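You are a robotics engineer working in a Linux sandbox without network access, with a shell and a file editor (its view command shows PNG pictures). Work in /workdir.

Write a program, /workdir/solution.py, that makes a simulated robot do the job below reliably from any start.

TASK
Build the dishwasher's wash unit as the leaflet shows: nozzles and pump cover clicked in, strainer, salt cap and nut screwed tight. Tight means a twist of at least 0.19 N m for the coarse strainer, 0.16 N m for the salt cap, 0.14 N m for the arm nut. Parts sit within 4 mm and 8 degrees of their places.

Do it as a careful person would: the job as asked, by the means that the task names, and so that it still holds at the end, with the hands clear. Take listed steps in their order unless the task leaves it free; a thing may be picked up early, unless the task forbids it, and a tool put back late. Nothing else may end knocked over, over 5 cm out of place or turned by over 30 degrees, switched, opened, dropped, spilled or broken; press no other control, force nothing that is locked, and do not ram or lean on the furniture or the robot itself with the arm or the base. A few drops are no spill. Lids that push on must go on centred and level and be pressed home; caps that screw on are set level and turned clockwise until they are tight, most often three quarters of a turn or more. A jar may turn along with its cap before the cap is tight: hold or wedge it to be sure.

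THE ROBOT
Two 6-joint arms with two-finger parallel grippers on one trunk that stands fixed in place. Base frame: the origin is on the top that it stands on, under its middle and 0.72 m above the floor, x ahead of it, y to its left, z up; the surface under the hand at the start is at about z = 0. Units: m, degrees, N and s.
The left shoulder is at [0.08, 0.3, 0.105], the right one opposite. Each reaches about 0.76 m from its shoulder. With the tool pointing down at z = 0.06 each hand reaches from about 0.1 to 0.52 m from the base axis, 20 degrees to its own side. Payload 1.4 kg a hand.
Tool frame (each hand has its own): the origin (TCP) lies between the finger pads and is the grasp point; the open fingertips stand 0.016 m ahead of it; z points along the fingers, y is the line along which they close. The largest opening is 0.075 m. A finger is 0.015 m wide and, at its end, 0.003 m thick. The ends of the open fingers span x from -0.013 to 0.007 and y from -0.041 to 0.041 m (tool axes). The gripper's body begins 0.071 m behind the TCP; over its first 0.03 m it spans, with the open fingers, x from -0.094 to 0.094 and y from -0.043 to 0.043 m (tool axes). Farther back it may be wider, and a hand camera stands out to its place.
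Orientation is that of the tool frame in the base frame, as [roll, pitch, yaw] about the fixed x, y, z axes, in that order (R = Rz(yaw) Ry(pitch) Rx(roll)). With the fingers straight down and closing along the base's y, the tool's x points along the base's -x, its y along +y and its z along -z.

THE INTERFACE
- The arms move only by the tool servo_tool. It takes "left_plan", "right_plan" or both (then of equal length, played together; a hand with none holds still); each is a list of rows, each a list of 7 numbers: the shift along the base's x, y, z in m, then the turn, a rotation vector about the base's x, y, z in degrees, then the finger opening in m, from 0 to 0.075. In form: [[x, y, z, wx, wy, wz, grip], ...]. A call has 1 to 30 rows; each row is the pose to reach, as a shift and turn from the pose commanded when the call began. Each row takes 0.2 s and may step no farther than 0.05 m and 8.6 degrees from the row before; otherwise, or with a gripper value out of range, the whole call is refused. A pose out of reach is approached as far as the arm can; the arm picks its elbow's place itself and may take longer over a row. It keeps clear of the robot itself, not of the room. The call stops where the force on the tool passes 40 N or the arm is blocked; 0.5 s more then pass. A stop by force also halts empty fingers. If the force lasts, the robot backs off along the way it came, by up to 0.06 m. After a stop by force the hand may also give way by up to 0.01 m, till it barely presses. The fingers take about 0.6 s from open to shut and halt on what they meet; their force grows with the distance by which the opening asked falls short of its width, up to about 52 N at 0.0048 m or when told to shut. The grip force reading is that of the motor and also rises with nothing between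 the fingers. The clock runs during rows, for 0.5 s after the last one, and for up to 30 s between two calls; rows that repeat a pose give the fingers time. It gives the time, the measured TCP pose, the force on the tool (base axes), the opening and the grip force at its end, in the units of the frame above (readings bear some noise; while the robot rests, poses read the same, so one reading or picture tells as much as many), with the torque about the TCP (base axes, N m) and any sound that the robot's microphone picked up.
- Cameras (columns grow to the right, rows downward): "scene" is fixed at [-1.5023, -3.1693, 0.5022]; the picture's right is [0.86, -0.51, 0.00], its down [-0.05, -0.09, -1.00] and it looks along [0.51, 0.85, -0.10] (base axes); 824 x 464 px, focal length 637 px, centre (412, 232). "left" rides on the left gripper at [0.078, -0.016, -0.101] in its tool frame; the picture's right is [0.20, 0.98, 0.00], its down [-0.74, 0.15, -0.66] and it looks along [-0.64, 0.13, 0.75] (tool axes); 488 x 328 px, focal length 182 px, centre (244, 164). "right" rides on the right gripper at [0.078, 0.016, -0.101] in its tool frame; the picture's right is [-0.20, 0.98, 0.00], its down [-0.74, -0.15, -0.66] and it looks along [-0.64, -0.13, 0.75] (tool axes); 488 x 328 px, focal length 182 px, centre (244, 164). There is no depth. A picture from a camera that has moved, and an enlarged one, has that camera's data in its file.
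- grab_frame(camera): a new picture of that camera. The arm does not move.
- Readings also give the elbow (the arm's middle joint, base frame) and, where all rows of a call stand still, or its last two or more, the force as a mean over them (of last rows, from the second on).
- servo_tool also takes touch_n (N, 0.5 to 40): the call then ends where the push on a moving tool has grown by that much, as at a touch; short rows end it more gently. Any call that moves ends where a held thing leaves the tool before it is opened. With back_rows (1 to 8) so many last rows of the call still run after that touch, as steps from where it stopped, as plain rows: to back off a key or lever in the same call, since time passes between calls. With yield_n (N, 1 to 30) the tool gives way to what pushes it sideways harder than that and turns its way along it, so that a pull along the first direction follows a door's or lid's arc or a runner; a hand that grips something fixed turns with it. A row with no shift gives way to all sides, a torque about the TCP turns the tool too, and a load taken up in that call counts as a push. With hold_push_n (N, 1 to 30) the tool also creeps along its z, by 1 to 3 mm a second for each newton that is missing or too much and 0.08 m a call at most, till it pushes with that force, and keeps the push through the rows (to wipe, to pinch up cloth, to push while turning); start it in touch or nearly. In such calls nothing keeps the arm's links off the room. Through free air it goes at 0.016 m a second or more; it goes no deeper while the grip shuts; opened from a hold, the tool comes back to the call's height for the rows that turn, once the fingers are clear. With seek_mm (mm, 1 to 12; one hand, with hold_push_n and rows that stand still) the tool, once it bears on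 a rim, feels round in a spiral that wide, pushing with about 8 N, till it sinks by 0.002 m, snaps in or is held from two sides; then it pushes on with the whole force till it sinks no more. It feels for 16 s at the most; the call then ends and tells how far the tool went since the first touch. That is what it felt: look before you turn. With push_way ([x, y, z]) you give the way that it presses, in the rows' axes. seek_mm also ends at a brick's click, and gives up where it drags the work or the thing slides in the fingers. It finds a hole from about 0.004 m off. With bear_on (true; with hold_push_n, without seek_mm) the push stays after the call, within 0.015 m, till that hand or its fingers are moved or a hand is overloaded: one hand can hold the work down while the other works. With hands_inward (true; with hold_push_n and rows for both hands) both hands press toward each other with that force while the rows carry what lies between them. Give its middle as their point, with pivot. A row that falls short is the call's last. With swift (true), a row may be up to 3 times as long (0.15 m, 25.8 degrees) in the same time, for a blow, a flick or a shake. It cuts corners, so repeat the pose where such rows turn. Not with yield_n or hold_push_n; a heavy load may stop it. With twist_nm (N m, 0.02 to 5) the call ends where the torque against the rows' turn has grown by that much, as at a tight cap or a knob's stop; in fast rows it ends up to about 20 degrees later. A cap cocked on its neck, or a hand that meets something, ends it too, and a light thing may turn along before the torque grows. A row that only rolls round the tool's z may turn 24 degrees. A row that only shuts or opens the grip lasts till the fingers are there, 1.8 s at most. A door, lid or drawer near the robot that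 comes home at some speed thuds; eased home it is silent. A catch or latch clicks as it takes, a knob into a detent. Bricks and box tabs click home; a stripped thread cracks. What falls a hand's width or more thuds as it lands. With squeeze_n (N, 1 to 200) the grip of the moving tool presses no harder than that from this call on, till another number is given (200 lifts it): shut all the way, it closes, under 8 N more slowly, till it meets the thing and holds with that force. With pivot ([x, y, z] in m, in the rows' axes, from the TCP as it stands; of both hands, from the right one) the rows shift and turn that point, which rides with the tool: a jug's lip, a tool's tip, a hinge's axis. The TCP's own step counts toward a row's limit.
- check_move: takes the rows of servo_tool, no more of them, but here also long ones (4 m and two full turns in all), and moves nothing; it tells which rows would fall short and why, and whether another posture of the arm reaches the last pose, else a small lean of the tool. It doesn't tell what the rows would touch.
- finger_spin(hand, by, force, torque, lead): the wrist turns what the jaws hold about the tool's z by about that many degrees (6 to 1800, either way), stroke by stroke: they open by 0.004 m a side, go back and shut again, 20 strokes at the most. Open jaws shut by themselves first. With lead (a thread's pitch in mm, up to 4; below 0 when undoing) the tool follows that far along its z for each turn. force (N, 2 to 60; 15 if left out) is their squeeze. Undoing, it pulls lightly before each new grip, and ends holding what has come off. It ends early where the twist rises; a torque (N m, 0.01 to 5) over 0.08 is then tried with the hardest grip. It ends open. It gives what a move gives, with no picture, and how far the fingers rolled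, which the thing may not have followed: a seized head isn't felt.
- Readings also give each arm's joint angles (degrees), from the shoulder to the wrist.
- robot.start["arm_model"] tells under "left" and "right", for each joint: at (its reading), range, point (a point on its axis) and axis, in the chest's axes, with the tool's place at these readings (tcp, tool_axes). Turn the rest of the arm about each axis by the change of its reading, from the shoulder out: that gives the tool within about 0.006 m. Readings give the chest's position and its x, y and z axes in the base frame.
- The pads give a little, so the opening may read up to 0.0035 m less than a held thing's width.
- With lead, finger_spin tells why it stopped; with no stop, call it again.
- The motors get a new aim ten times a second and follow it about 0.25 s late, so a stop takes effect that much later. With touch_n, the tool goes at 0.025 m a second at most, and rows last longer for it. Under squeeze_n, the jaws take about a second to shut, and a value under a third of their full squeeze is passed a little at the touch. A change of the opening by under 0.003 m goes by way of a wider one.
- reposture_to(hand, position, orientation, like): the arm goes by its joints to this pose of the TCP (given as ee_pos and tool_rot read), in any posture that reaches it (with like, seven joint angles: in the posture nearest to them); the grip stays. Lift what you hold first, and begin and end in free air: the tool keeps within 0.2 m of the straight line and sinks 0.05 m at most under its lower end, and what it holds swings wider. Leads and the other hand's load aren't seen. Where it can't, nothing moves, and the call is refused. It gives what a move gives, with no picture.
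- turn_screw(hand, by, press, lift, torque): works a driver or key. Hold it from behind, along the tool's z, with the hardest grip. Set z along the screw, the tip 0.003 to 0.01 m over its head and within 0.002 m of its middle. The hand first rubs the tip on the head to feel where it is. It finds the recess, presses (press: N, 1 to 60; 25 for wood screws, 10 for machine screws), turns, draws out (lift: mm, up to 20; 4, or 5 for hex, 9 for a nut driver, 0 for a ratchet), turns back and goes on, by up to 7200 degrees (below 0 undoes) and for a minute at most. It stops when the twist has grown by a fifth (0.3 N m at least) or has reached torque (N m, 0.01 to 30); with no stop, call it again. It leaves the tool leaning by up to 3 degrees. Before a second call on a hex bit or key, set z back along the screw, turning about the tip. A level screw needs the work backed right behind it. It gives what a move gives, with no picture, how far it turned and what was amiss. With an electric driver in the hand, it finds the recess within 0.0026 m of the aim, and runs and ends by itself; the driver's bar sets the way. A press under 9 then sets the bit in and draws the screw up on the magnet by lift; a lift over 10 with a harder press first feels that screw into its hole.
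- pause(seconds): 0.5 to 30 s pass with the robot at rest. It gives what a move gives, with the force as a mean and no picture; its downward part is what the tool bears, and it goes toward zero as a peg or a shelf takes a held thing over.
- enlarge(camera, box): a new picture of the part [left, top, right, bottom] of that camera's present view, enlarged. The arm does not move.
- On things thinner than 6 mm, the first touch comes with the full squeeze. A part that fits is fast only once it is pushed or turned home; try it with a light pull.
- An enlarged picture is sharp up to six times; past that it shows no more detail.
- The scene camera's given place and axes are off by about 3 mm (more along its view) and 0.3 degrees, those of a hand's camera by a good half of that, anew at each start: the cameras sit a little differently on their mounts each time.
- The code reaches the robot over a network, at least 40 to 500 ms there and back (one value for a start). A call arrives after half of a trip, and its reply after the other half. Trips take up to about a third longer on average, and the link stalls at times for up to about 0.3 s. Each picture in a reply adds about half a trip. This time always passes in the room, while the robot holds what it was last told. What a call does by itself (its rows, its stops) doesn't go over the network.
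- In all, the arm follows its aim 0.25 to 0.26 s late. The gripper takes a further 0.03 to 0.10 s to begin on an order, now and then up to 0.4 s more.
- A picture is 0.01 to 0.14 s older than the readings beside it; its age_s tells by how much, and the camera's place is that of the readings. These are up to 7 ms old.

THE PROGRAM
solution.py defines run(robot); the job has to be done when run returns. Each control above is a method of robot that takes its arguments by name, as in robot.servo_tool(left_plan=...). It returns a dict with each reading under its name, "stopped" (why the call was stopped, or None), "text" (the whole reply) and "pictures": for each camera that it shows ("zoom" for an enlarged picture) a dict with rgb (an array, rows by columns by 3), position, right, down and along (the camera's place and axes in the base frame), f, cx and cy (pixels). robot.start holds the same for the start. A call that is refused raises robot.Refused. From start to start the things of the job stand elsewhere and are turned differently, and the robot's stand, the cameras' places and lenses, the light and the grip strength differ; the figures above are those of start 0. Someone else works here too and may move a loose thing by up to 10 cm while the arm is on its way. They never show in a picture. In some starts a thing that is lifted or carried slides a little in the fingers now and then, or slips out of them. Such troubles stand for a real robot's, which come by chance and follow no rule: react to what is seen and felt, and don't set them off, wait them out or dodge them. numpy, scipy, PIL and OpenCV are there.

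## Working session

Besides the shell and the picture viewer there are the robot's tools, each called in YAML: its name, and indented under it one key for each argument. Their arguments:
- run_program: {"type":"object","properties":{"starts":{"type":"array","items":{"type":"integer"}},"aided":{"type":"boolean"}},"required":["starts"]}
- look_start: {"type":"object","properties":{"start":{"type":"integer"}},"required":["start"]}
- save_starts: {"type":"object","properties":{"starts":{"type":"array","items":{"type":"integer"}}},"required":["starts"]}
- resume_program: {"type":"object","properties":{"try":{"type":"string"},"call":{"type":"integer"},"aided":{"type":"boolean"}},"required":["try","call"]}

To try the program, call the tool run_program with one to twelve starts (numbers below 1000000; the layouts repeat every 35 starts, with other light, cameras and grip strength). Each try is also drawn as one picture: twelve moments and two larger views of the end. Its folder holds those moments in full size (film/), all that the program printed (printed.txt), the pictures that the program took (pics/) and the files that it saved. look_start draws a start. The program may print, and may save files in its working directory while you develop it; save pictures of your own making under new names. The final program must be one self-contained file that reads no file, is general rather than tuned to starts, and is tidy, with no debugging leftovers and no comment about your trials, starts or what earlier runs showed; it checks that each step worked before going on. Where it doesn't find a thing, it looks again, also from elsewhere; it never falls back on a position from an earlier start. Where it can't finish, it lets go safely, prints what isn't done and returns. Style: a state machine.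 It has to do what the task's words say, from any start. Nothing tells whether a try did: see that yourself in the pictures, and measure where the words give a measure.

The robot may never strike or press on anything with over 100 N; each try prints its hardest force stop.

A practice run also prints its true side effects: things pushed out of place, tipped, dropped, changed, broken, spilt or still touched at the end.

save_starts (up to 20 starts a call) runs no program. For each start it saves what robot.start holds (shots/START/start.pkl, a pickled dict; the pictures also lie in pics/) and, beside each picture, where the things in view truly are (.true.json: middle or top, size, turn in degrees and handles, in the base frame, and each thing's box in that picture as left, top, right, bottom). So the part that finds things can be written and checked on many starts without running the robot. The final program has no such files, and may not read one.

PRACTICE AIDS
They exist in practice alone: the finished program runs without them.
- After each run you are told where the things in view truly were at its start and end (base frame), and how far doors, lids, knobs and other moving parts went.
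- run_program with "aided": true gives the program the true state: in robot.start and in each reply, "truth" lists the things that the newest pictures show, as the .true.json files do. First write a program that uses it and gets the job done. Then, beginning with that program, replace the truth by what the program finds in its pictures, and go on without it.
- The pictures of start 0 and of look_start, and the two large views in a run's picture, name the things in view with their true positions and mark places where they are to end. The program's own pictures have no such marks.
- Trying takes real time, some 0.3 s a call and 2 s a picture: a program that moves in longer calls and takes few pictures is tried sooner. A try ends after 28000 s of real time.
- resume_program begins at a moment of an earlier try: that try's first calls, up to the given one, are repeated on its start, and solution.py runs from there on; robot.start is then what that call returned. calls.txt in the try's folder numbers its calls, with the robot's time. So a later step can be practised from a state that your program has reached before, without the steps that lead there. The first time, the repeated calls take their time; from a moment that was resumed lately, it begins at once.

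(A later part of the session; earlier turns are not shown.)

```bash
cd /workdir; cat src/a_base.py src/b_arm.py src/c_shapes.py
```

```text
"""Builds the dishwasher's wash unit.

Lengths are in millimetres and angles in degrees, except where the robot is called.
Poses are 4 x 4 matrices; a part's own z runs up its axis from its foot.
"""
import re
from dataclasses import dataclass
from enum import Enum

import cv2
import numpy as np
from scipy.spatial import ConvexHull
from scipy.spatial.transform import Rotation

HANDS = ('left', 'right')
UP = np.array([0., 0., 1.])
RAD = np.pi / 180


# ---------------------------------------------------------------- geometry

def norm(v):
    return np.linalg.norm(v, axis=-1)


def unit(v):
    return v / np.maximum(norm(v), 1e-12)[..., None]


def angle(a, b):
    return np.arctan2(norm(np.cross(a, b)), (a * b).sum(-1)) / RAD


def bearing(v):
    return np.arctan2(v[..., 1], v[..., 0]) / RAD


def wrap(deg, period=360):
    return (deg + period / 2) % period - period / 2


def rot(axis, deg):
    c, s = np.cos(np.multiply(deg, RAD)), np.sin(np.multiply(deg, RAD))
    j, k = (axis + 1) % 3, (axis + 2) % 3
    R = np.zeros(np.shape(c) + (3, 3))
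    R[..., axis, axis] = 1
    R[..., j, j] = R[..., k, k] = c
    R[..., k, j], R[..., j, k] = s, -s
    return R


def turn(vector):
    return Rotation.from_rotvec(np.multiply(vector, RAD)).as_matrix()


def turn_of(R):
    return Rotation.from_matrix(R).as_rotvec() / RAD


def swing(a, b):
    """The least rotation that takes direction a to b."""
    return turn(unit(np.cross(a, b) + [1e-9, 0, 0]) * angle(a, b))


def pose(p=(0, 0, 0), R=np.eye(3)):
    T = np.zeros(np.broadcast_shapes(np.shape(p)[:-1], np.shape(R)[:-2]) + (4, 4))
    T[..., :3, :3], T[..., :3, 3], T[..., 3, 3] = R, p, 1
    return T


def inv(T):
    R = np.swapaxes(T[..., :3, :3], -1, -2)
    return pose(-(R @ T[..., :3, 3:])[..., 0], R)


def place(T, points):
    points = np.asarray(points, float)
    if points.ndim == 1:
        return T[..., :3, :3] @ points + T[..., :3, 3]
    return points @ np.swapaxes(T[..., :3, :3], -1, -2) + T[..., None, :3, 3]


def twist(d):
    return pose(d[..., :3], turn(d[..., 3:]))


def twist_of(T):
    return np.concatenate([T[..., :3, 3], turn_of(T[..., :3, :3])], -1)


def between(A, B, n):
    """n poses on the straight way from A (left out) to B."""
    t = np.arange(1, n + 1)[:, None] / n
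    R = turn(t * turn_of(B[:3, :3] @ A[:3, :3].T)) @ A[:3, :3]
    return pose(A[:3, 3] + t * (B[:3, 3] - A[:3, 3]), R)


def about(point, R):
    """The motion that turns by R about a point."""
    return pose(point - R @ point, R)


# ---------------------------------------------------------------- arm kinematics

BASE = {'left': np.array([60., 300., 0.]), 'right': np.array([60., -300., 0.])}
MOUNT = {'left': pose([78, -16, -100.3], turn([-34.35, -27.95, 74.70])),
         'right': pose([78, 16, -100.3], turn([-29.52, -36.24, 96.83]))}
DOWN = np.diag([-1., 1., -1.])
JOINT_LOW = np.array([-140, -88, 2, -88, -88, -118])
JOINT_HIGH = np.array([140, 118, 175, 88, 88, 118])
SHOULDER, UPPER_ARM = np.array([20., 0, 105]), np.array([0., 0, 264])
FOREARM, WRIST, GRIPPER = np.array([245., 0, 60]), np.array([74., 0, 0]), np.array([44., 0, 166.4])


def chain(q):
    """Joint points, the wrist link's axes and the tool pose, from the arm's own base."""
    waist, fore = rot(2, q[..., 0]), q[..., 1] + q[..., 2] - 90
    link = waist @ rot(1, fore + q[..., 3])
    steps = [waist @ SHOULDER, waist @ rot(1, q[..., 1]) @ UPPER_ARM, waist @ rot(1, fore) @ FOREARM, link @ WRIST]
    points = np.cumsum(np.stack(steps, -2), -2)
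    R = link @ rot(2, q[..., 4]) @ rot(0, q[..., 5]) @ rot(1, 90)
    return points, link, pose(points[..., 3, :] + R @ GRIPPER, R)


def solve(T):
    """Joint angles for a tool pose given from the arm's own base; NaN where out of reach."""
    R = T[..., :3, :3]
    wrist = T[..., :3, 3] - R @ GRIPPER
    waist = bearing(wrist)
    L = rot(2, -waist) @ R
    pitch = np.arctan2(-L[..., 2, 2], L[..., 0, 2])
    side = np.arcsin(np.clip(L[..., 1, 2], -1, 1)) / RAD
    r = norm(wrist[..., :2]) - SHOULDER[0] - WRIST[0] * np.cos(pitch)
    z = wrist[..., 2] - SHOULDER[2] + WRIST[0] * np.sin(pitch)
    a, b, d = norm(UPPER_ARM), norm(FOREARM), np.hypot(r, z)
    with np.errstate(invalid='ignore'):
        upper = 90 - (np.arctan2(z, r) + np.arccos((a * a + d * d - b * b) / (2 * a * d))) / RAD
        elbow = 180 - (np.arccos((a * a + b * b - d * d) / (2 * a * b)) - np.arctan2(FOREARM[2], FOREARM[0])) / RAD
    M = np.swapaxes(rot(1, pitch / RAD) @ rot(2, side), -1, -2) @ L
    roll = np.arctan2(M[..., 1, 0], -M[..., 2, 0]) / RAD
    return np.stack([waist, upper, elbow, pitch / RAD - upper - elbow + 90, side, roll], -1)


def slack(q):
    """Degrees left to the nearest joint limit."""
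    return np.nan_to_num(np.minimum(q - JOINT_LOW, JOINT_HIGH - q).min(-1), nan=-99)


def weight_torques(q):
    points, link, T = chain(q)
    hand = points[..., 3:, :] + 60 * T[..., None, :3, 2]
    middles = np.concatenate([(points[..., :-1, :] + points[..., 1:, :]) / 2, hand], -2)
    weights = 9.81e-3 * np.array([1.4, 1., .5, .9])
    torques = np.zeros(q.shape)
    for j in range(4):
        lever = weights[j:] @ (middles[..., j:, :] - points[..., j:j + 1, :])
        axis = link[..., :, 2 if j == 3 else 1]
        torques[..., j + 1] = lever[..., 0] * axis[..., 1] - lever[..., 1] * axis[..., 0]
    return torques


def aimed(hand, point, lean=0., yaw=0.):
    """Tool pose at a point: fingers down, leaning away from the arm's base."""
    return pose(point, rot(2, bearing(point - BASE[hand])) @ rot(1, -lean) @ rot(2, yaw) @ DOWN)


class Calibration:
    """Kalman filter over the sump plate's place and over what parts each arm from its readings:
    joint offsets, flex under weight, joint gains, the stand and the camera's mount."""
    MEAN = np.r_[[0] * 6, 0, .1, .1, .35, .4, 0, [0] * 18]
    SPREAD = np.r_[.7, 1, 1.7, 2.3, 1.7, 1.5, 0, .05, .1, .25, .4, 0, [1] * 6,
                   7, 4, 2, .5, .8, .1, 1.2, 1.2, 1.2, .12, .12, .12]
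    OWN = {'left': slice(0, 30), 'right': slice(30, 60)}

    def __init__(self):
        self.x = np.r_[self.MEAN, self.MEAN, 0, 0, 0]
        self.P = np.diag(np.r_[self.SPREAD, self.SPREAD, 1, 1, 1] ** 2)

    def own(self, hand, x):
        return (self.x if x is None else x)[..., self.OWN[hand]]

    def joint_error(self, hand, q, x=None):
        y = self.own(hand, x)
        return y[..., :6] + y[..., 6:12] * weight_torques(q) + y[..., 12:18] * (q - [0, 10, 80, 70, 0, 0]) / 100

    def stand(self, hand, x=None):
        return pose(BASE[hand]) @ twist(self.own(hand, x)[..., 18:24])

    def tool(self, hand, q, x=None):
        """Where the tool truly is when the joints read q."""
        return self.stand(hand, x) @ chain(q + self.joint_error(hand, q, x))[2]

    def mount(self, hand, x=None):
        return MOUNT[hand] @ twist(self.own(hand, x)[..., 24:])

    def camera(self, hand, q, x=None):
        return self.tool(hand, q, x) @ self.mount(hand, x)

    def joints(self, hand, T):
        """What the joints read when the tool truly is at T."""
        q = true = solve(inv(self.stand(hand)) @ T)
        for _ in range(2):
            q = true - self.joint_error(hand, q)
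        return q

    def plate(self, x=None):
        x = self.x if x is None else x
        return pose(x[..., 60:] * [1, 1, 0], rot(2, x[..., 62]))

    def put_plate(self, T, spread):
        self.x[60:] = T[0, 3], T[1, 3], bearing(T[:, 0])
        self.P[60:], self.P[:, 60:] = 0, 0
        self.P[60:, 60:] = np.diag(np.square(spread))

    def jolt_plate(self, spread):
        self.P[60:, 60:] += np.diag(np.square(spread))

    def linear(self, f):
        values = f(self.x + 1e-4 * np.eye(64, 63))
        return values[-1], (values[:-1] - values[-1]).T / 1e-4

    def spread(self, hand, q, T=None):
        """Covariance of the twist, about itself, by which a thing at T (or the plate) may seem off."""
        def view(x):
            return inv(self.camera(hand, q, x)) @ (self.plate(x) if T is None else T)
        J = self.linear(lambda x: twist_of(inv(view(self.x)) @ view(x)))[1]
        return J @ self.P @ J.T

    def saw_plate(self, hand, q, seen, blur=1.):
        """Takes in the plate's pose as seen from a hand's camera; a plate that is far from its place has been moved."""
        def miss(x):
            return twist_of(inv(self.plate(x)) @ self.camera(hand, q, x) @ seen)

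        noise = np.diag(np.square([.7] * 3 + [.17] * 3)) * blur ** 2
        r, J = self.linear(miss)
        if r @ np.linalg.solve(J @ self.P @ J.T + noise, r) > 70:
            log('plate moved', r)  #dbg
            self.put_plate(self.camera(hand, q) @ seen, (40, 40, 10))
        x0 = self.x
        for _ in range(2):
            r, J = self.linear(miss)
            K = self.P @ J.T @ np.linalg.inv(J @ self.P @ J.T + noise)
            self.x = x0 - K @ (r + J @ (x0 - self.x))
        self.P = self.P - K @ J @ self.P


# ---------------------------------------------------------------- shapes and their edges

class Lathe:
    """A turned shape; its profile runs anticlockwise round the material in the (radius, z) plane."""

    def __init__(self, profile, at=(0, 0), count=40, smooth=()):
        self.profile, self.at = np.array(profile, float), np.array([*at, 0.])
        a = np.arange(count) * 2 * np.pi / count
        self.ring = np.c_[np.cos(a), np.sin(a), 0 * a]
        rings = [r * self.ring + z * UP for i, (r, z) in enumerate(self.profile) if r > 0 and i not in smooth]
        self.points, self.tangents = np.vstack(rings), np.tile(np.cross(UP, self.ring), (len(rings), 1))
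        self.faces = [(*p, *q) for p, q in zip(self.profile, self.profile[1:])]

    def edges(self, eye):
        e = eye - self.at
        points, tangents = [self.points], [self.tangents]
        for r0, z0, r1, z1 in self.faces:
            if z1 - z0 < 2.5:
                continue
            slope = (r1 - r0) / (z1 - z0)
            half = np.arccos(np.clip((r0 + slope * (e[2] - z0)) / max(norm(e[:2]), 1e-6), -1, 1))
            n = int(np.clip((z1 - z0) / 2, 3, 25))
            t = (np.arange(n)[:, None] + .5) / n
            for b in np.arctan2(e[1], e[0]) + np.array([half, -half]):
                out = np.array([np.cos(b), np.sin(b), 0])
                points.append((r0 + t * (r1 - r0) + .02) * out + (z0 + t * (z1 - z0)) * UP)
                tangents.append(np.tile(unit(slope * out + UP), (n, 1)))
        return np.vstack(points) + self.at, np.vstack(tangents)

    def hides(self, points, eye):
        Q, D, far = points - self.at, unit(eye - points), norm(eye - points)
        hit = np.zeros(len(points), bool)
        with np.errstate(all='ignore'):
            for r0, z0, r1, z1 in self.faces:
                if z0 == z1:
                    t = (z0 - Q[:, 2]) / D[:, 2]
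                    r = norm(Q[:, :2] + t[:, None] * D[:, :2])
                    hit |= (t > .2) & (t < far) & ((r - r0) * (r - r1) < 0)
                    continue
                slope = (r1 - r0) / (z1 - z0)
                r = r0 + slope * (Q[:, 2] - z0)
                a = D[:, 0] ** 2 + D[:, 1] ** 2 - (slope * D[:, 2]) ** 2
                b = Q[:, 0] * D[:, 0] + Q[:, 1] * D[:, 1] - r * slope * D[:, 2]
                root = np.sqrt(b * b - a * (Q[:, 0] ** 2 + Q[:, 1] ** 2 - r * r))
                for t in (-b - root) / a, (-b + root) / a:
                    z = Q[:, 2] + t * D[:, 2]
                    hit |= (t > .2) & (t < far) & ((z - z0) * (z - z1) < 0)
        return hit

    def solids(self):
        """Convex pieces, as points, that together fill its outline."""
        return [np.vstack([r0 * self.ring + z0 * UP, r1 * self.ring + z1 * UP]) + self.at
                for r0, z0, r1, z1 in self.faces if z1 > z0]


class Slab:
    """A convex outline, anticlockwise, between two heights; holes may be seen into as deep as `skin`."""

    def __init__(self, corners, low, high, levels=None, step=6., skin=0.):
        corners = np.array(corners, float)
        sides = np.roll(corners, -1, 0) - corners
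        out = unit(np.c_[sides[:, 1], -sides[:, 0]])
        self.normals = np.vstack([np.c_[out, 0 * out[:, 0]], UP, -UP])
        self.offsets = np.r_[(out * corners).sum(1), high, -low]
        counts = np.maximum(1, norm(sides) // step).astype(int)
        rim = np.vstack([c + np.outer((np.arange(n) + .5) / n, s) for c, s, n in zip(corners, sides, counts)])
        levels = levels or (low, high)
        self.points = np.vstack([np.c_[rim, np.full(len(rim), z)] for z in levels])
        self.tangents = np.tile(np.c_[np.repeat(unit(sides), counts, 0), np.zeros(len(rim))], (len(levels), 1))
        self.corners = np.array([(*c, z) for c in corners for z in (low, high)])
        self.solid_below = high - skin

    def edges(self, eye):
        return self.points, self.tangents

    def hides(self, points, eye):
        rate, room = (eye - points) @ self.normals.T, self.offsets - .01 - points @ self.normals.T
        with np.errstate(all='ignore'):
            t = room / rate
        crossed = np.where(rate < 0, t, 0).max(1).clip(0) < np.where(rate >= 0, t, 1).min(1).clip(None, 1)
        return crossed & ((points[:, 2] < self.solid_below) | (points[:, 2] > self.offsets[-2]))

    def solids(self):
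        return [self.corners]


def box(a, b, x=0, y=0):
    return [(x + a, y + b), (x - a, y + b), (x - a, y - b), (x + a, y - b)]


def rounded(a, b, r):
    return [np.array(c) + r * np.array([np.cos(t), np.sin(t)])
            for k, c in enumerate(box(a - r, b - r)) for t in np.pi / 2 * (k + np.linspace(0, 1, 5))]


def tube(outer, inner, height, chamfer):
    return [Lathe([(inner, 0), (outer, 0), (outer, height), (inner + chamfer, height), (inner, height - chamfer),
                   (inner, 0)], smooth=(5,))]


def bore(x, y, radius, top, depth, count):
    return Lathe([(radius + 1, top), (radius, top - 1), (radius, top - depth)], (x, y), count, smooth=(0, 2))


def nozzle(dot):
    return [Lathe([(0, 0), (3.2, 0), (3.8, .8), (3.8, 7.4), (7.5, 7.4), (7.5, 18.6), (5, 22), (dot, 22), (0, 22)],
                  count=30, smooth=(2,))]


def blocks(T, rows):
    """Obstacles that stand on the table, each from (x, y, half length, half width, rounding, low, high)."""
    rows = np.array(rows, float)
    xy = place(T, rows[:, :3] * [1, 1, 0])[:, :2]
    return np.c_[xy, np.full(len(rows), bearing(T[:, 0])), rows[:, 2:5], rows[:, 5:] + T[2, 3]]


def prisms(rows):
    """Obstacles as convex pieces."""
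    return [place(pose([x, y, 0], rot(2, yaw)), [(*c, z) for c in rounded(a + r, b + r, r) for z in (low, high)])
            for x, y, yaw, a, b, r, low, high in rows]


# ---------------------------------------------------------------- the kit

DECK = 22.4
FILTER, PUMP, VALVE, SALT, SPINDLE = (-82, -40), (-75, 48), (75, 48), (82, -40), (0, 0)
PLATE = [Slab(rounded(134.7, 87.7, 25), 0, 20, levels=[20]),
         Slab(rounded(130.8, 84.2, 22.7), 20, DECK, levels=[DECK]),
         Lathe([(31.6, DECK), (31.6, 33), (29.6, 33), (28.4, 31.8), (28.4, DECK)], FILTER, 56, smooth=(2,)),
         Lathe([(23.8, DECK), (23.8, 32.6), (20.5, 32.6), (20.5, DECK)], PUMP, 44),
         Lathe([(2.45, DECK), (2.45, 36), (0, 37)], PUMP, 8, smooth=(1,)),
         Lathe([(12, DECK), (12, 35.1), (5.5, 35.1), (4.3, 33.9), (4.3, DECK)], VALVE, 24, smooth=(2,)),
         Lathe([(22, DECK), (22, 35.6), (17, 35.6), (17, DECK)], SALT, 40),
         Lathe([(7.9, DECK), (7.9, 121.3), (6.2, 123), (0, 123)], count=16)]
PLATE_BLOCKS = [(0, 0, 110, 63, 25, 0, DECK), (*FILTER, 0, 0, 31.6, 0, 33), (*PUMP, 0, 0, 23.8, 0, 35),
                (*VALVE, 0, 0, 12, 0, 35), (*SALT, 0, 0, 22, 0, 35.6), (*SPINDLE, 0, 0, 8, 0, 123)]
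ARM_REST_BLOCKS = [(0, 0, 63, 30, 0, 0, 12)]
LEAFLET_BLOCKS = [(96, 0, 88 - .36 * z, 212, 0, 0, z + 45) for z in range(0, 250, 45)]  # from the middle of its foot
NOZZLE_BOARD_BLOCKS = [(0, 0, 95, 125, 0, 0, 8), (0, 20, 75, 12, 0, 0, 16), (0, -65, 80, 42, 0, 0, 20)]
SUMP_BOARD_BLOCKS = [(0, 0, 105, 125, 0, 0, 8), (72, -88, 16, 16, 0, 0, 24)]
ARM_OUTLINE = [(180, 8), (172, 14.3), (30, 24), (-30, 24), (-172, 14.3), (-180, 8)]
ARM_OUTLINE += [(-x, -y) for x, y in ARM_OUTLINE]
SPRAY_HOLES, DRIVE_HOLES = (48, -48, 86, -86, 124, -124), (162, -162)


@dataclass(eq=False)
class Kind:
    name: str
    colour: str
    height: float
    radius: float
    shapes: list
    width: float        # between the pads
    grip_at: float      # height of the grasp on the axis
    depth: float        # of the grasp from the fingertips
    seat: tuple         # on the plate; None for the wash arm's holes
    mouth: float        # height of its foot when it meets its seat
    home: float         # height of its foot when it is home
    drop: float = 0.    # how far over home it is let go
    clicks: bool = False
    torque: float = 0.  # least twist that counts as tight, N m
    pitch: float = 0.
    turns: float = 0.   # from the start of its thread till it is tight
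    low_grip: float = None  # height of a grasp from its foot's side
    two_ended: bool = False

    @property
    def middle(self):
        return UP * self.height / 2

    @property
    def size(self):
        return max(self.height, 2 * self.radius)

    @property
    def fastens(self):
        return self.clicks or self.torque > 0

    @property
    def gape(self):
        """How far the fingers open for it."""
        return min(self.width + 16, 75)

    def rise(self, axis):
        """Half its height when its axis points this way."""
        return abs(axis[2]) * self.height / 2 + norm(axis[:2]) * self.radius


SLEEVE = Kind('mesh sleeve', 'mesh', 39.9, 27.6,
              [Lathe([(24.2, 0), (27.5, 0), (27.5, 5.8), (27.6, 33.5), (27.6, 39.9), (25.2, 39.9), (24.2, 38.9),
                      (24.2, 0)], count=60, smooth=(7,))], 55, 30, 10, FILTER, 33, DECK, two_ended=True)
IMPELLER = Kind('pump impeller', 'yellow', 27, 17,
                [Lathe([(0, 0), (17, 0), (17, 3), (0, 3)]),
                 Lathe([(6.5, 11), (6.5, 26), (5.5, 27), (0, 27)], smooth=(0,))], 13, 22, 7, PUMP, 37, DECK)
CHECK_VALVE = Kind('check valve', 'red', 29, 12,
                   [Lathe([(0, 0), (3, 0), (3.9, 1), (3.9, 12), (12, 12), (12, 15.1), (6, 15.1), (6, 28.3), (5.2, 29),
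                           (0, 29)], smooth=(2, 8))], 12, 25, 6, VALVE, 35.1, 23.8)
SALT_CAP = Kind('salt cap', 'green', 21, 26,
                [Lathe([(0, 17), (22.5, 17), (22.5, 0), (25.85, 0), (26, 19), (24, 21), (0, 21)], count=60, smooth=(1,))],
                52, 13, 8, SALT, 35.6, DECK, torque=.16, pitch=3, turns=2, low_grip=8)
STRAINER = Kind('coarse strainer', 'black', 58.6, 29,
                [Lathe([(0, 0), (22.3, 0), (23.6, 1.5), (23.6, 39), (29, 39), (29, 43), (0, 43)], count=60,
                       smooth=(2,))], 58, 41, 6, FILTER, 62.2, 24.2, torque=.19, pitch=4, turns=.9)
COVER = Kind('pump cover', 'white', 34, 27,
             [Lathe([(0, 30), (24.2, 30), (24.2, 0), (27, 0), (27, 31), (24.5, 34), (0, 34)], count=60, smooth=(1,))],
             54, 22, 10, PUMP, 32.6, DECK, clicks=True, low_grip=12)
PILLAR = Kind('arm pillar', 'jet', 62.3, 13.9, tube(13.9, 8.4, 62.3, 1),
              27.5, 48, 10, SPINDLE, 123, DECK, two_ended=True)
RING = Kind('bearing ring', 'white', 8, 17, tube(17, 8.5, 8, 1), 33.5, 4.5, 5, SPINDLE, 123, 84.4, two_ended=True)
WASH_ARM = Kind('wash arm', 'grey', 14, 24,
                [Slab(ARM_OUTLINE, 0, 14, skin=1.5), bore(0, 0, 8.3, 14, 14, 32)]
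                + [bore(x, 0, 4.1, 14, 14, 16) for x in SPRAY_HOLES + DRIVE_HOLES], 48, 7, 7, SPINDLE, 123, 92.3)
WASHER = Kind('thrust washer', 'yellow', 3.4, 16, tube(16, 8.5, 3.4, .8),
              31.5, 1.7, 4, SPINDLE, 123, 106.3, drop=5, two_ended=True)
NUT = Kind('arm nut', 'black', 21.6, 17,
           [Lathe([(0, 14), (8.3, 14), (8.3, 0), (17, 0), (17, 14.5), (15.8, 18.6), (7.3, 21.5), (0, 21.6)],
                  smooth=(1, 6))],
           34, 11, 7, SPINDLE, 123, 110.6, torque=.14, pitch=2, turns=6.1, low_grip=7)
SPRAY = Kind('spray nozzle', 'blue', 22, 7.5, nozzle(1.6), 15, 16.5, 5, None, 106.3, 98.9, clicks=True, low_grip=12)
DRIVE = Kind('drive nozzle', 'orange', 22, 7.5, nozzle(2.7), 15, 16.5, 5, None, 106.3, 98.9, clicks=True, low_grip=12)
HOLES = {SPRAY: SPRAY_HOLES, DRIVE: DRIVE_HOLES}
LEAFLET = [SLEEVE, IMPELLER, CHECK_VALVE, SALT_CAP, STRAINER, COVER, PILLAR, RING, WASH_ARM, WASHER, NUT,
           *[SPRAY] * 6, *[DRIVE] * 2]
SMALL_KINDS = [kind for kind in dict.fromkeys(LEAFLET) if kind is not WASH_ARM]


@dataclass(eq=False)
class Part:
    kind: Kind
    pose: np.ndarray
    trust: float = 1.
    eye: np.ndarray = None  # from where it was seen

    @property
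    def middle(self):
        return place(self.pose, self.kind.middle)

    def pieces(self):
        return pieces(self.kind.shapes, self.pose)

    def overlaps(self, other):
        return norm(self.middle - other.middle) < .8 * (self.kind.radius + other.kind.radius)

    def blocks(self):
        kind, T = self.kind, self.pose
        if kind is WASH_ARM:
            return blocks(T, [(0, 0, 60, 24, 0, 0, 14), (0, 0, 165, 3, 15, 0, 14)])
        axis = T[:3, 2]
        rise = kind.rise(axis)
        length = max(0, norm(axis[:2]) * kind.height / 2 - (1 - abs(axis[2])) * kind.radius / 2)
        return blocks(pose(self.middle, rot(2, bearing(axis))), [(0, 0, length, 0, kind.radius, -rise, rise)])
```

```bash
cd /workdir; cat src/e_plan.py src/f_hand.py src/i_grasps.py
```

```text
# ---------------------------------------------------------------- room to move

FULL_OPENING = 75.
ROBOT_BLOCKS = [(0, 0, 0, 0, 56, 0, 85), (-15, 0, 0, 0, 30, 0, 700)]
ROBOT_BLOCKS += [(x, y, *row) for x, y, _ in BASE.values()
                 for row in ((42, 106, 0, 0, 36), (0, 0, 68, 62, 122), (0, 0, 50, 0, 165))]
UNFIT = 1e3


def hand_balls(hand, opening):
    """The hand as balls in the tool's frame: x, y, z, radius and the clearance wanted."""
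    balls = []
    for z in 16, 11, 4, -5, -15, -25, -35, -45, -53:
        back = np.interp(z, [-51, -45, -33, 16], [-94, -72, -52, -2.5])
        thickness = np.interp(z, [-55, -15, 16], [24, 6.5, 2.5])
        wanted = np.interp(z, [-45, -10, 16], [12, 6, 3.5])
        balls += [(x, side * (opening / 2 + y), z, 0, wanted) for side in (1, -1)
                  for x in np.linspace(back, 7.5, int((7.5 - back) / 13) + 2) for y in (0, thickness)]
    balls += [(x, y, -75, 11, 12) for x in np.linspace(-88, -1, 7) for y in np.linspace(-39, 39, 6)]
    balls += [(-44, 0, z, 32, 14) for z in (-105, -135, -165)]
    y = MOUNT[hand][1, 3]
    balls += [(85, y, -109, 19, 14)] + [(x, y * x / 85, -117, 10, 14) for x in np.linspace(-10, 65, 6)]
    return np.array(balls)


def load_balls(kind, held):
    """A held part as balls in the tool's frame."""
    if kind is WASH_ARM:
        points, radius = [(x, y, 7) for x in np.linspace(-173, 173, 25) for y in (-11, 11) if abs(x) > 40], 7
    else:
        radius = min(kind.radius, kind.height / 2, 8)
        ring = rot(2, np.arange(0, 360, 36.)) @ [kind.radius - radius, 0, 0]
        points = np.vstack([ring + UP * z for z in (radius, kind.height - radius)])
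    return np.c_[place(held, points), np.tile([radius, 10], (len(points), 1))]


def sideways(points, rows):
    """From points (..., 3) to the obstacles' outlines, below zero inside; the obstacles make the last axis."""
    points, rows = points[..., None].astype(np.float32), rows.astype(np.float32).T
    x, y, c, s = points[..., 0, :] - rows[0], points[..., 1, :] - rows[1], np.cos(rows[2] * RAD), np.sin(rows[2] * RAD)
    u, v = abs(c * x + s * y) - rows[3], abs(c * y - s * x) - rows[4]
    return np.hypot(u.clip(0), v.clip(0)) + np.maximum(u, v).clip(None, 0) - rows[5]


def distances(points, rows):
    side, z = sideways(points, rows), points[..., 2:]
    height = np.float32(np.maximum(z - rows[:, 7], np.where(rows[:, 6] > 30, rows[:, 6], -99) - z))
    return np.hypot(side.clip(0), height.clip(0)) + np.maximum(side, height).clip(None, 0)


def from_segment(points, a, b):
    way = (b - a)[..., None, :]
    off = points - a[..., None, :]
    return norm(off - ((off * way).sum(-1) / (way * way).sum(-1)).clip(0, 1)[..., None] * way)


def tightness(clear, wanted):
    """Cost of a clearance: nothing beyond twice what is wanted, steep past the touch."""
    share = clear / wanted
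    return .1 * (2 - share).clip(0) + wanted * (1 - share).clip(0) ** 2 + 4 * (-clear).clip(0)


class Room:
    """The obstacles as now known. Past the patch of table that the kit covers, nothing is known."""

    def __init__(self, calibration, obstacles, patch, setbacks=()):
        self.calibration, self.obstacles, self.setbacks = calibration, obstacles, setbacks
        self.fence = ConvexHull(patch).equations

    def outside(self, points):
        return (points[..., :2] @ self.fence[:, :2].T + self.fence[:, 2]).max(-1)

    def cost(self, hand, poses, balls, limit=UNFIT):
        """How bad each tool pose is, by joint limits, clearances and reaching into the unknown."""
        shape, poses = poses.shape[:-2], poses.reshape(-1, 4, 4)
        q = self.calibration.joints(hand, poses)
        free = slack(q)
        costs = np.where(free > 1, 3 * (1 - free / 12).clip(0) ** 2 + .3 * (1 - free / 40).clip(0), UNFIT)
        fit = np.flatnonzero(costs < limit)
        for k in np.array_split(fit, len(fit) // 100 + 1) if len(fit) else ():
            costs[k] += self.crowding(hand, poses[k], q[k], balls)
        for T in self.setbacks:
            costs += 5 * np.exp(-(norm(poses[:, :3, 3] - T[:3, 3]) / 50) ** 2
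                                - ((poses - T)[:, :3, :3] ** 2).sum((1, 2)) / .2)
        return costs.clip(None, UNFIT).reshape(shape)

    def crowding(self, hand, poses, q, balls):
        joints, link, _ = chain(q + self.calibration.joint_error(hand, q))
        joints = place(self.calibration.stand(hand), joints)
        shoulder, elbow, wrist, roll = np.moveaxis(joints, 1, 0)
        points = place(poses, balls[:, :3])
        cost = tightness(from_segment(points, shoulder, elbow) - balls[:, 3] - 44, 14).max(1)
        arm = np.stack([wrist, roll, roll + 72 * link[:, :, 2], (elbow + 3 * wrist) / 4], 1)
        points = np.concatenate([points, arm], 1)
        radii, wanted = np.r_[balls[:, 3], [36] * 4], np.r_[balls[:, 4], [20] * 4]
        cost += tightness(points[..., 2] - radii, wanted).max(1)
        reach = norm(points[..., :2] - poses[:, None, :2, 3]).max() + 30
        near = self.obstacles[sideways(poses[:, :3, 3], self.obstacles).min(0) < reach + 30]
        low = points[..., 2].min(0) - radii < near[:, 7, None] + 2 * wanted
        for row, k in zip(near, low):
            if k.any():
                cost += tightness(distances(points[:, k], row[None])[..., 0] - radii[k], wanted[k]).max(1)
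        height = points[..., 2] - radii
        beyond = self.outside(points) + radii - np.interp(height, [0, 125, 170, 300], [25, 30, 80, 130])
        return cost + (beyond.max(1).clip(0) / 25) ** 2


# ---------------------------------------------------------------- the hands

CLEAR_SIGHT = unit(np.array([0, -.49, 1]))  # in the camera's frame, away from the fingers
SAFE_HEIGHT = 165.


class Trouble(Exception):
    """A step did not go as meant."""


class Astray(Trouble):
    """The plate is not where it was."""


class Link:
    """The robot, its newest readings and the clicks it has heard."""

    def __init__(self, robot):
        self.robot, self.readings, self.clicks = robot, robot.start, 0
        self.calls, self.pictures, self.truth = 0, [], {}  #dbg

    def call(self, name, **arguments):
        try:
            reply = getattr(self.robot, name)(**arguments)
        except self.robot.Refused as refusal:
            raise Trouble(f'{name} was refused: {refusal}')
        if 'left_ee_pos' in reply:
            self.readings = reply
        self.clicks += bool(re.search(r'heard:.*(snap|click)', reply['text']))
        watch(self, name, arguments, reply)  #dbg
        return reply


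class Hand:
    def __init__(self, name, link, calibration):
        self.name, self.link, self.calibration = name, link, calibration
        self.jaws = FULL_OPENING
        self.load, self.held = None, None
        self.wood = USUAL_WOOD
        self.strain = np.zeros(6)  # by how much the joints have fallen behind their orders
        self.setbacks = []  # tool poses at which something went wrong

    def reading(self, what):
        return self.link.readings[f'{self.name}_{what}']

    @property
    def read_pose(self):
        R = Rotation.from_euler('xyz', self.reading('tool_rot'), degrees=True).as_matrix()
        return pose(1e3 * np.array(self.reading('ee_pos')), R)

    @property
    def q(self):
        return solve(pose(-BASE[self.name]) @ self.read_pose)

    @property
    def tool(self):
        return self.calibration.tool(self.name, self.q)

    @property
    def opening(self):
        return 1e3 * self.reading('opening')

    @property
    def push(self):
        """The upward force on the tool."""
        return self.link.readings.get(f'{self.name}_mean force', self.reading('wrist_force'))[2]

    @property
    def carried(self):
        """The pose of what it holds."""
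        return self.tool @ self.held

    def grips(self, kind):
        return self.jaws == 0 and -5 < self.opening - kind.width < 2.5

    def balls(self, opening=None):
        if self.load is None:
            return hand_balls(self.name, self.opening if opening is None else opening)
        return np.vstack([hand_balls(self.name, self.load.kind.width), load_balls(self.load.kind, self.held)])

    def as_read(self, poses):
        q = self.calibration.joints(self.name, np.array(poses))
        if np.isnan(q).any():
            raise Trouble('a pose is out of reach')
        return pose(BASE[self.name]) @ chain(q)[2]

    def rows(self, poses, origin, opening):
        shifts, turns = (poses[:, :3, 3] - origin[:3, 3]) / 1e3, turn_of(poses[:, :3, :3] @ origin[:3, :3].T)
        return {self.name + '_plan': np.c_[shifts, turns, np.full(len(poses), opening / 1e3)].tolist()}

    def follow(self, poses, step=46., hold=0, **options):
        """Runs through tool poses in rows no longer than step; whether a stop that was asked for ended it."""
        origin = self.read_pose
        path = [origin]
        for T in self.as_read(poses):
            last = path[-1]
            count = max(norm(T[:3, 3] - last[:3, 3]) / step, norm(turn_of(T[:3, :3] @ last[:3, :3].T)) / 8.2)
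            path += list(between(last, T, max(1, int(np.ceil(count)))))
        path, stopped = np.array(path[1:] + path[-1:] * hold), None
        while len(path) and not stopped:
            stopped = self.link.call('servo_tool', **self.rows(path[:30], origin, self.jaws), **options)['stopped']
            origin, path = path[:30][-1], path[30:]
        self.strain = np.zeros(6) if stopped else self.strain + solve(pose(-BASE[self.name]) @ origin) - self.q
        if self.load and self.opening < self.load.kind.width / 2 or stopped and 'amount asked' not in stopped:
            raise Trouble(f"the {self.name} hand was stopped: {stopped or 'it is empty'}")
        return bool(stopped)

    def settle(self, T, within=.7, tries=3):
        """Nudges the free tool till it stands at T."""
        for _ in range(tries):
            if norm((T - self.tool)[:2, 3]) > within or abs((T - self.tool)[2, 3]) > 2 * within:
                self.follow([T])
                log('  settle', (self.tool - T)[:3, 3])  #dbg
        self.strain = np.zeros(6)

    def relax(self, T):
        """Takes back the push that has built up since the tool was settled, and rests at T."""
        self.follow([self.calibration.tool(self.name, self.calibration.joints(self.name, T) - self.strain)], hold=1)

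    def shut(self, squeeze):
        self.jaws = 0
        self.follow([self.tool], squeeze_n=squeeze)

    def open(self, opening):
        self.jaws, self.load = opening, None
        self.follow([self.tool], hold=1)

    def allowed(self, poses, opening):
        """Whether the robot would let the arm take these poses, coming from where it is."""
        way = self.sweep(self.tool, poses[0])
        way = np.concatenate([way[::len(way) // 20 + 2], poses])
        text = self.link.call('check_move', **self.rows(self.as_read(way), self.read_pose, opening))['text']
        short = re.search(r'fall short:([^(]*)', text)
        if short: log('not allowed', len(way), text[:200])  #dbg
        return not short or max(map(int, re.findall(r'\d+', short[1])), default=0) <= len(way) - len(poses)

    def snap(self, point=None, size=None):
        """A picture; with a point, an enlarged one that spans `size` round it."""
        if point is None:
            reply = self.link.call('grab_frame', camera=self.name)
        else:
            Q = place(inv(self.calibration.camera(self.name, self.q)), point)
            depth = max(Q[2], 1)
            span = np.clip(size * FOCAL * norm(Q) / depth ** 2, 55, FRAME[1]) * FRAME / FRAME[1]
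            corner = np.clip(FRAME / 2 + FOCAL * Q[:2] / depth - span / 2, 0, FRAME - span)
            reply = self.link.call('enlarge', camera=self.name, box=np.r_[corner, corner + span].astype(int).tolist())
        picture = Picture(next(iter(reply['pictures'].values())), self.name, self.opening, self.calibration)
        if point is None:
            self.wood = wood_shade(picture, self.wood)
        picture.wood = self.wood
        keep(self.link, picture)  #dbg
        return picture

    def lookout(self, inward, radius, z):
        """The steepest tool pose at a place given by the arm's swing toward the other arm, radius and height."""
        point = BASE[self.name] + rot(2, -inward if self.name == 'left' else inward) @ [radius, 0, z]
        poses = aimed(self.name, point, np.arange(4, 60, 2.))
        return poses[np.argmax(slack(self.calibration.joints(self.name, poses)) > 4)]

    def watching(self, point, distance, elevation, yaw):
        """A tool pose, over everything on the table, that shows a point well; None if there is none."""
        R = rot(2, yaw) @ aimed(self.name, point, np.arange(-30, 80, 2.))[:, :3, :3]
        sight = R @ MOUNT[self.name][:3, :3] @ CLEAR_SIGHT
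        poses = pose(point - distance * sight - R @ MOUNT[self.name][:3, 3], R)
        fit = (slack(self.calibration.joints(self.name, poses)) > 3) & (poses[:, 2, 3] > SAFE_HEIGHT)
        fit &= norm((poses[:, :3, 3] - BASE[self.name])[:, :2]) > 150
        return poses[fit][abs(angle(-sight[fit], UP) + elevation - 90).argmin()] if fit.any() else None

    def raised(self, T, z, radius=0):
        """T taken up to a height and out to a radius, leaning outward as far as the reach needs."""
        offset = (T[:3, 3] - BASE[self.name]) * [1, 1, 0]
        way = unit(offset) * max(0, radius - norm(offset)) + UP * max(0, z - T[2, 3])
        leans = np.arange(0, 60, 3.)[:, None] * np.cross(unit(offset), UP)
        poses = pose(T[:3, 3] + way, turn(leans) @ T[:3, :3])
        free = slack(self.calibration.joints(self.name, poses))
        return poses[np.argmax(free >= 3)] if way.any() and free.max() >= 3 else T

    def sweep(self, A, B):
        """Poses from A to B with all joints turning evenly, about a row apart."""
        qa, qb = self.calibration.joints(self.name, np.array([A, B]))
        if np.isnan(qa + qb).any():
            raise Trouble('a pose is out of reach')
        fine = self.calibration.tool(self.name, np.linspace(qa, qb, 80))
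        steps = twist_of(inv(fine[:-1]) @ fine[1:])
        rows = np.r_[0, np.cumsum(np.maximum(norm(steps[:, :3]) / 42, norm(steps[:, 3:]) / 7.6))]
        t = np.interp(np.linspace(0, rows[-1], int(rows[-1]) + 2)[1:], rows, np.linspace(0, 1, 80))
        return self.calibration.tool(self.name, qa + t[:, None] * (qb - qa))

    def route(self, goal, room, opening=None):
        """The best way to a pose: up, across and down again."""
        start, balls = self.tool, self.balls(opening)
        wide, options = balls + [0, 0, 0, 10, 0], []
        heights = [0] + [z for z in range(70, 260, 30) if z > min(start[2, 3], goal[2, 3])]
        close = min(norm((T[:3, 3] - BASE[self.name])[:2]) for T in (start, goal)) < 220
        for z, radius in [(z, radius) for z in heights for radius in (0, 180, 250)[:1 + 2 * close]]:
            A, B = self.raised(start, z, radius), self.raised(goal, z, radius)
            across = self.sweep(A, B)
            dense = np.concatenate([between(P, Q, 3) for P, Q in zip([A, *across], across)])
            ends = np.concatenate([between(start, A, 8), between(B, goal, 8)])
            away = np.minimum(norm(dense[:, :3, 3] - start[:3, 3]), norm(dense[:, :3, 3] - goal[:3, 3])) > 25
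            cost = room.cost(self.name, np.concatenate([ends, dense[~away]]), balls).max()
            cost += room.cost(self.name, dense[away], wide).max(initial=0) + z / 250
            options.append((cost, ([] if A is start else [A]) + list(across) + ([] if B is goal else [goal])))
        return min(options, key=lambda option: option[0])

    def travel(self, goal, room, opening=None):
        cost, path = self.route(goal, room, opening)
        if cost > 6: log('travel', self.name, 'cost %.1f' % cost, 'top %.0f' % max(T[2, 3] for T in path))  #dbg
        if opening is not None:
            self.jaws = opening
        self.follow(path, hold=1)
        if norm((goal - self.tool)[:3, 3]) > 7: log('arrived off', (self.tool - goal)[:3, 3])  #dbg


# ---------------------------------------------------------------- the choice of grasps

TIP, FINGER_WAY = np.array([2.5, 0, 16]), np.array([-.37, 0, -.93])
STEP = 7.5
HEADINGS = np.arange(0, 360, STEP)
LEANS = np.r_[-180:-60:STEP, -60:60:5., 60:180:STEP]
HOVER, OVER_MOUTH = 30., 12.
REGRASP, TURNING, HOPELESS = 4., 2.5, 60.  # costs


@dataclass
class Plan:
    cost: float
    part: Part
    hand: Hand
    grip: np.ndarray
    hole: float = 0.
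    rest: np.ndarray = None  # where it is put down to be grasped anew, if it cannot go to its seat at once


def grips(kind, leans=LEANS):
    """Tool poses in a part's frame, by their lean from its axis; it may be grasped from any heading with each."""
    R = rot(1, -leans) @ DOWN
    heights = np.interp(abs(leans), [60, 120], [kind.grip_at, kind.low_grip or kind.grip_at])
    depths = kind.depth * np.interp(abs(leans), [20, 50], [1, .6])
    return pose(heights[:, None] * UP - (R @ (TIP + depths[:, None] * FINGER_WAY)[..., None])[..., 0], R)


def arm_grips(offsets):
    return np.concatenate([pose([x, 0, 0]) @ grips(WASH_ARM, LEANS[abs(LEANS) < 50]) for x in offsets])


def spun(T, headings=HEADINGS):
    return T @ pose(R=rot(2, headings))


def flipped(kind, T):
    return T @ about(kind.middle, rot(0, 180))


def sides(kind, T):
    """The poses that a part at T might as well be said to have."""
    if kind is WASH_ARM:
        return spun(T, np.array([0, 180]))
    ends = [T, flipped(kind, T)] if kind.two_ended and abs(T[2, 2]) < .6 else [T]
    return np.concatenate([spun(end, HEADINGS + bearing(end[2, :2])) for end in ends])


def hovering(T):
    """The pose from which the open hand slides down to T."""
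    y = T[..., :3, 1]
    return pose(HOVER * unit(UP - y * y[..., 2:])) @ T


def longest_run(good):
    """The first and last of the longest unbroken range of HEADINGS that are good."""
    count = np.arange(2 * len(good))
    runs = (count - np.maximum.accumulate(np.where(np.tile(good, 2), -1, count))).clip(None, len(good))
    return STEP * (runs.argmax() - runs.max() + 1), STEP * runs.argmax()


def stroke_range(costs):
    return longest_run(costs < costs.min() + 2)


class Planner:
    def __init__(self, bench):
        self.bench = bench

    def working(self, hand, room, kind, poses, above, elevation, balls=None):
        """Cost of the open hand at poses and above them, where its camera should look down steeply enough."""
        balls = hand_balls(hand.name, kind.gape) if balls is None else balls
        costs, steep = np.full(poses.shape[:-2], UNFIT), poses[..., 2, 2] < -.45
        costs[steep] = room.cost(hand.name, poses[steep], balls)
        fair = costs < HOPELESS
        sight = place(above[fair], MOUNT[hand.name][:3, 3]) - place(poses[fair], TIP)
        costs[fair] += room.cost(hand.name, above[fair], balls) + (
            (angle(sight, UP) + elevation - 90).clip(0) / 12) ** 2
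        return costs

    def picking(self, hand, part, T, options):
        """Tool poses and their costs for a part at T, by grip and side."""
        poses = sides(part.kind, T) @ options[:, None]
        return poses, self.working(hand, self.bench.room(hand, part), part.kind, poses, hovering(poses), 30)

    def seating(self, hand, part, seat, options, headings=HEADINGS):
        """Cost of bringing a part home, by grip and heading."""
        kind, room = part.kind, self.bench.room(hand, part)
        placed = spun(pose(UP * kind.drop) @ seat, headings)
        poses = placed @ options[:, None]
        above = pose(UP * (kind.mouth + OVER_MOUTH - kind.home - kind.drop)) @ poses
        costs = self.working(hand, room, kind, poses, above, 35)
        costs += ((angle(options[:, :3, 2], -UP) / 45) ** 2)[:, None]
        if kind is WASH_ARM:
            yaws = bearing(placed[:, :3, 0]) - bearing(self.bench.calibration.plate()[:, 0])
            costs += self.arm_crowding(yaws) + abs(wrap(yaws, 180)) / 90 + (abs(options[:, 0, 3]) > 40)[:, None] * 2
        return costs

    def arm_crowding(self, yaws):
        """Cost of the wash arm on the spindle at these yaws, by its nearness to the robot."""
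        balls = load_balls(WASH_ARM, pose(UP * WASH_ARM.home))
        points = place(spun(self.bench.calibration.plate(), yaws), balls[:, :3])
        return tightness(distances(points, blocks(np.eye(4), ROBOT_BLOCKS)).min((1, 2)) - balls[0, 3], 10)

    def seat_table(self, part, hole, options):
        """Least cost of seating a part, by hand and grip."""
        costs = np.array([self.seating(hand, part, self.bench.seat(part.kind, hole), options)
                          for hand in self.bench.hands])
        if part.kind.torque:
            return np.apply_along_axis(lambda row: row.min() + 90 / (20 + np.ptp(stroke_range(row))), 2, costs)
        return costs.min(2)

    def rest_table(self, part, T, options):
        return np.array([self.picking(hand, part, T, options)[1].min(1) for hand in self.bench.hands])

    def spots(self, part, hands, count):
        """Free and level places that these hands reach well."""
        grid, rows = MAP[::4, ::4].reshape(-1, 3), self.bench.obstacles((part,))
        apart, flat = sideways(grid, rows) - part.kind.size / 2, rows[:, 7] < 10
        clear = apart[:, ~flat].min(1)
        level = ((apart[:, flat] > 10) | (apart[:, flat] < -10 - part.kind.size)).all(1)
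        radii = np.array([norm(grid - BASE[hand.name]) for hand in hands])
        costs = (((radii - 320).clip(0) / 100) ** 2 + ((240 - radii).clip(0) / 50) ** 2).sum(0)
        costs += 3 * (1 - clear / 90).clip(0) ** 2
        costs[~level | (clear < 15) | (self.bench.room(hands[0]).outside(grid) > -50)] = UNFIT
        chosen = []
        while len(chosen) < count and costs.min() < UNFIT:
            spot = grid[costs.argmin()]
            chosen.append(spot + UP * self.bench.floor(spot))
            costs[norm(grid - spot) < 60] = UNFIT
        return chosen

    def plan(self, kind):
        """The cheapest start toward the next seat for a part of this kind."""
        hands = self.bench.hands
        options = arm_grips((0, 67, -67)) if kind is WASH_ARM else grips(kind)
        tables = [(self.rest_table(part, part.pose, options), part) for part in self.bench.loose if part.kind is kind]
        here, part = min(tables, key=lambda entry: entry[0].min())
        tables = [(self.seat_table(part, hole, options), hole) for hole in self.bench.free_holes(kind)]
        seat, hole = min(tables, key=lambda entry: min((here + entry[0]).min(), entry[0].min() + REGRASP + 2))
        first, last = (hands[table.min(1).argmin()] for table in (here, seat))
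        rests, tables, onward, via = [], [], seat, seat[None]
        for extra in self.rests(part, first, last) if kind is not WASH_ARM else ():
            if (here + onward).min() < here.min() + seat.min() + REGRASP * (1 + bool(rests)) + 1 + 2 * bool(rests):
                break
            rests += extra
            tables += [self.rest_table(part, T, options) for T in extra]
            for _ in range(3 * bool(rests)):
                via = np.array([seat] + [table + (table + onward).min() + REGRASP for table in tables])
                onward = via.min(0)
        way, hand, grip = np.unravel_index((here + via).argmin(), via.shape)
        return Plan((here + via).min(), part, hands[hand], options[grip], hole, rests[way - 1] if way else None)

    def rests(self, part, first, last):
        """Poses to put a part down in: first upright between the hands, then near the first one and lying too."""
        yield [pose(spot) for spot in self.spots(part, [first, last], 4)]
        spots, kind = self.spots(part, [first], 2), part.kind
        lying = [pose(spot + UP * kind.rise(R[:, 2]), R) @ pose(-kind.middle) for spot in spots
                 for R in rot(2, bearing(spot - BASE[first.name]) + np.arange(0, 360, 45)) @ rot(1, 100)]
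        yield [pose(spot) for spot in spots + self.spots(part, [last], 2)] + lying

    def any_rest(self, hand):
        """The pose in which a hand can best put down what it holds."""
        part, grip = hand.load, inv(hand.held)[None]
        groups = self.rests(part, hand, hand) if part.kind is not WASH_ARM else ()
        rests = [part.pose] + [T for group in groups for T in group]
        return min(rests, key=lambda T: self.picking(hand, part, T, grip)[1].min() + 3 * (T[2, 2] < .9))

    def free_yaws(self):
        """The yaws to which the wash arm can be spun without meeting the robot."""
        yaws = self.bench.arm_yaw + np.arange(-180, 181, STEP)
        costs, middle = self.arm_crowding(yaws), len(yaws) // 2
        free = costs < max(.5, costs[middle] + .01)
        return yaws[middle - free[middle::-1].cumprod().sum() + 1:middle + free[middle:].cumprod().sum()]

    def better_yaw(self, plan):
        """A yaw of the wash arm that brings its free holes much nearer to a nozzle's hand, or None."""
        kind, bench = plan.part.kind, self.bench
        options, yaws = grips(kind, np.arange(-10, 41, 12.5)), self.free_yaws()
        room, balls = bench.room(plan.hand, WASH_ARM, *HOLES), hand_balls(plan.hand.name, kind.gape)
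        holes = pose([(hole, 0, kind.mouth + OVER_MOUTH) for hole in bench.free_holes(kind)])
        poses = spun((spun(bench.calibration.plate(), yaws)[:, None] @ holes)[:, :, None], HEADINGS[::4])
        poses = poses[:, :, None] @ options[:, None]
        costs = room.cost(plan.hand.name, poses, balls) * 2 + (angle(poses[..., :3, 2], -UP) / 30) ** 2
        costs = costs.min((2, 3)).clip(None, REGRASP + 3)
        best = (costs.mean(1) + abs(yaws - bench.arm_yaw) / 180).argmin()
        now = abs(yaws - bench.arm_yaw).argmin()
        return yaws[best] if costs[best].min() + TURNING < costs[now].min() else None

    def turning(self, yaw):
        """The hand and tool poses that spin the wash arm toward a yaw, as far as one grasp can."""
        bench, choices = self.bench, []
        yaws = np.linspace(bench.arm_yaw, yaw, int(abs(yaw - bench.arm_yaw) / STEP) + 2)
        options = arm_grips((0, 67, -67, 105, -105, 143, -143))
        options = np.concatenate(spun(pose(UP * (WASH_ARM.home + 2)), np.array([0, 180]))[:, None] @ options)
        poses = spun(bench.calibration.plate(), yaws) @ options[:, None]
        for hand in bench.hands:
            costs = self.working(hand, bench.room(hand, WASH_ARM, *HOLES), WASH_ARM, poses, hovering(poses), 30)
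            totals = np.maximum.accumulate(costs, 1) + abs(yaws - yaw) / 20 + TURNING * (yaws != yaw)
            totals = totals[:, 1:] + ((angle(options[:, :3, 2], -UP) / 45) ** 2)[:, None]
            grip, end = np.unravel_index(totals.argmin(), totals.shape)
            choices.append((totals.min(), hand, poses[grip, :end + 2]))
        return min(choices, key=lambda choice: choice[0])

    def screwing(self, part):
        """The hand, grip and range of headings for the longest strokes on a part that sits on its thread."""
        options, choices = grips(part.kind, LEANS[abs(LEANS) < 50]), []
        for hand in self.bench.hands:
            poses = spun(pose(part.pose[:3, 3])) @ options[:, None]
            low = pose(UP * (part.kind.home - part.pose[2, 3])) @ poses
            costs = self.working(hand, self.bench.room(hand, part), part.kind, low, pose(UP * 5) @ poses, 0)
            for grip, row in zip(options, costs):
                last, first = stroke_range(row)
                spare = max(0, first - last - 165) / 2
                cost = row.min() + 400 / (5 + min(first - last, 165)) + (angle(grip[:3, 2], -UP) / 25) ** 2
                choices.append((cost, hand, grip, first - spare, last + spare))
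        return min(choices, key=lambda choice: choice[0])
```

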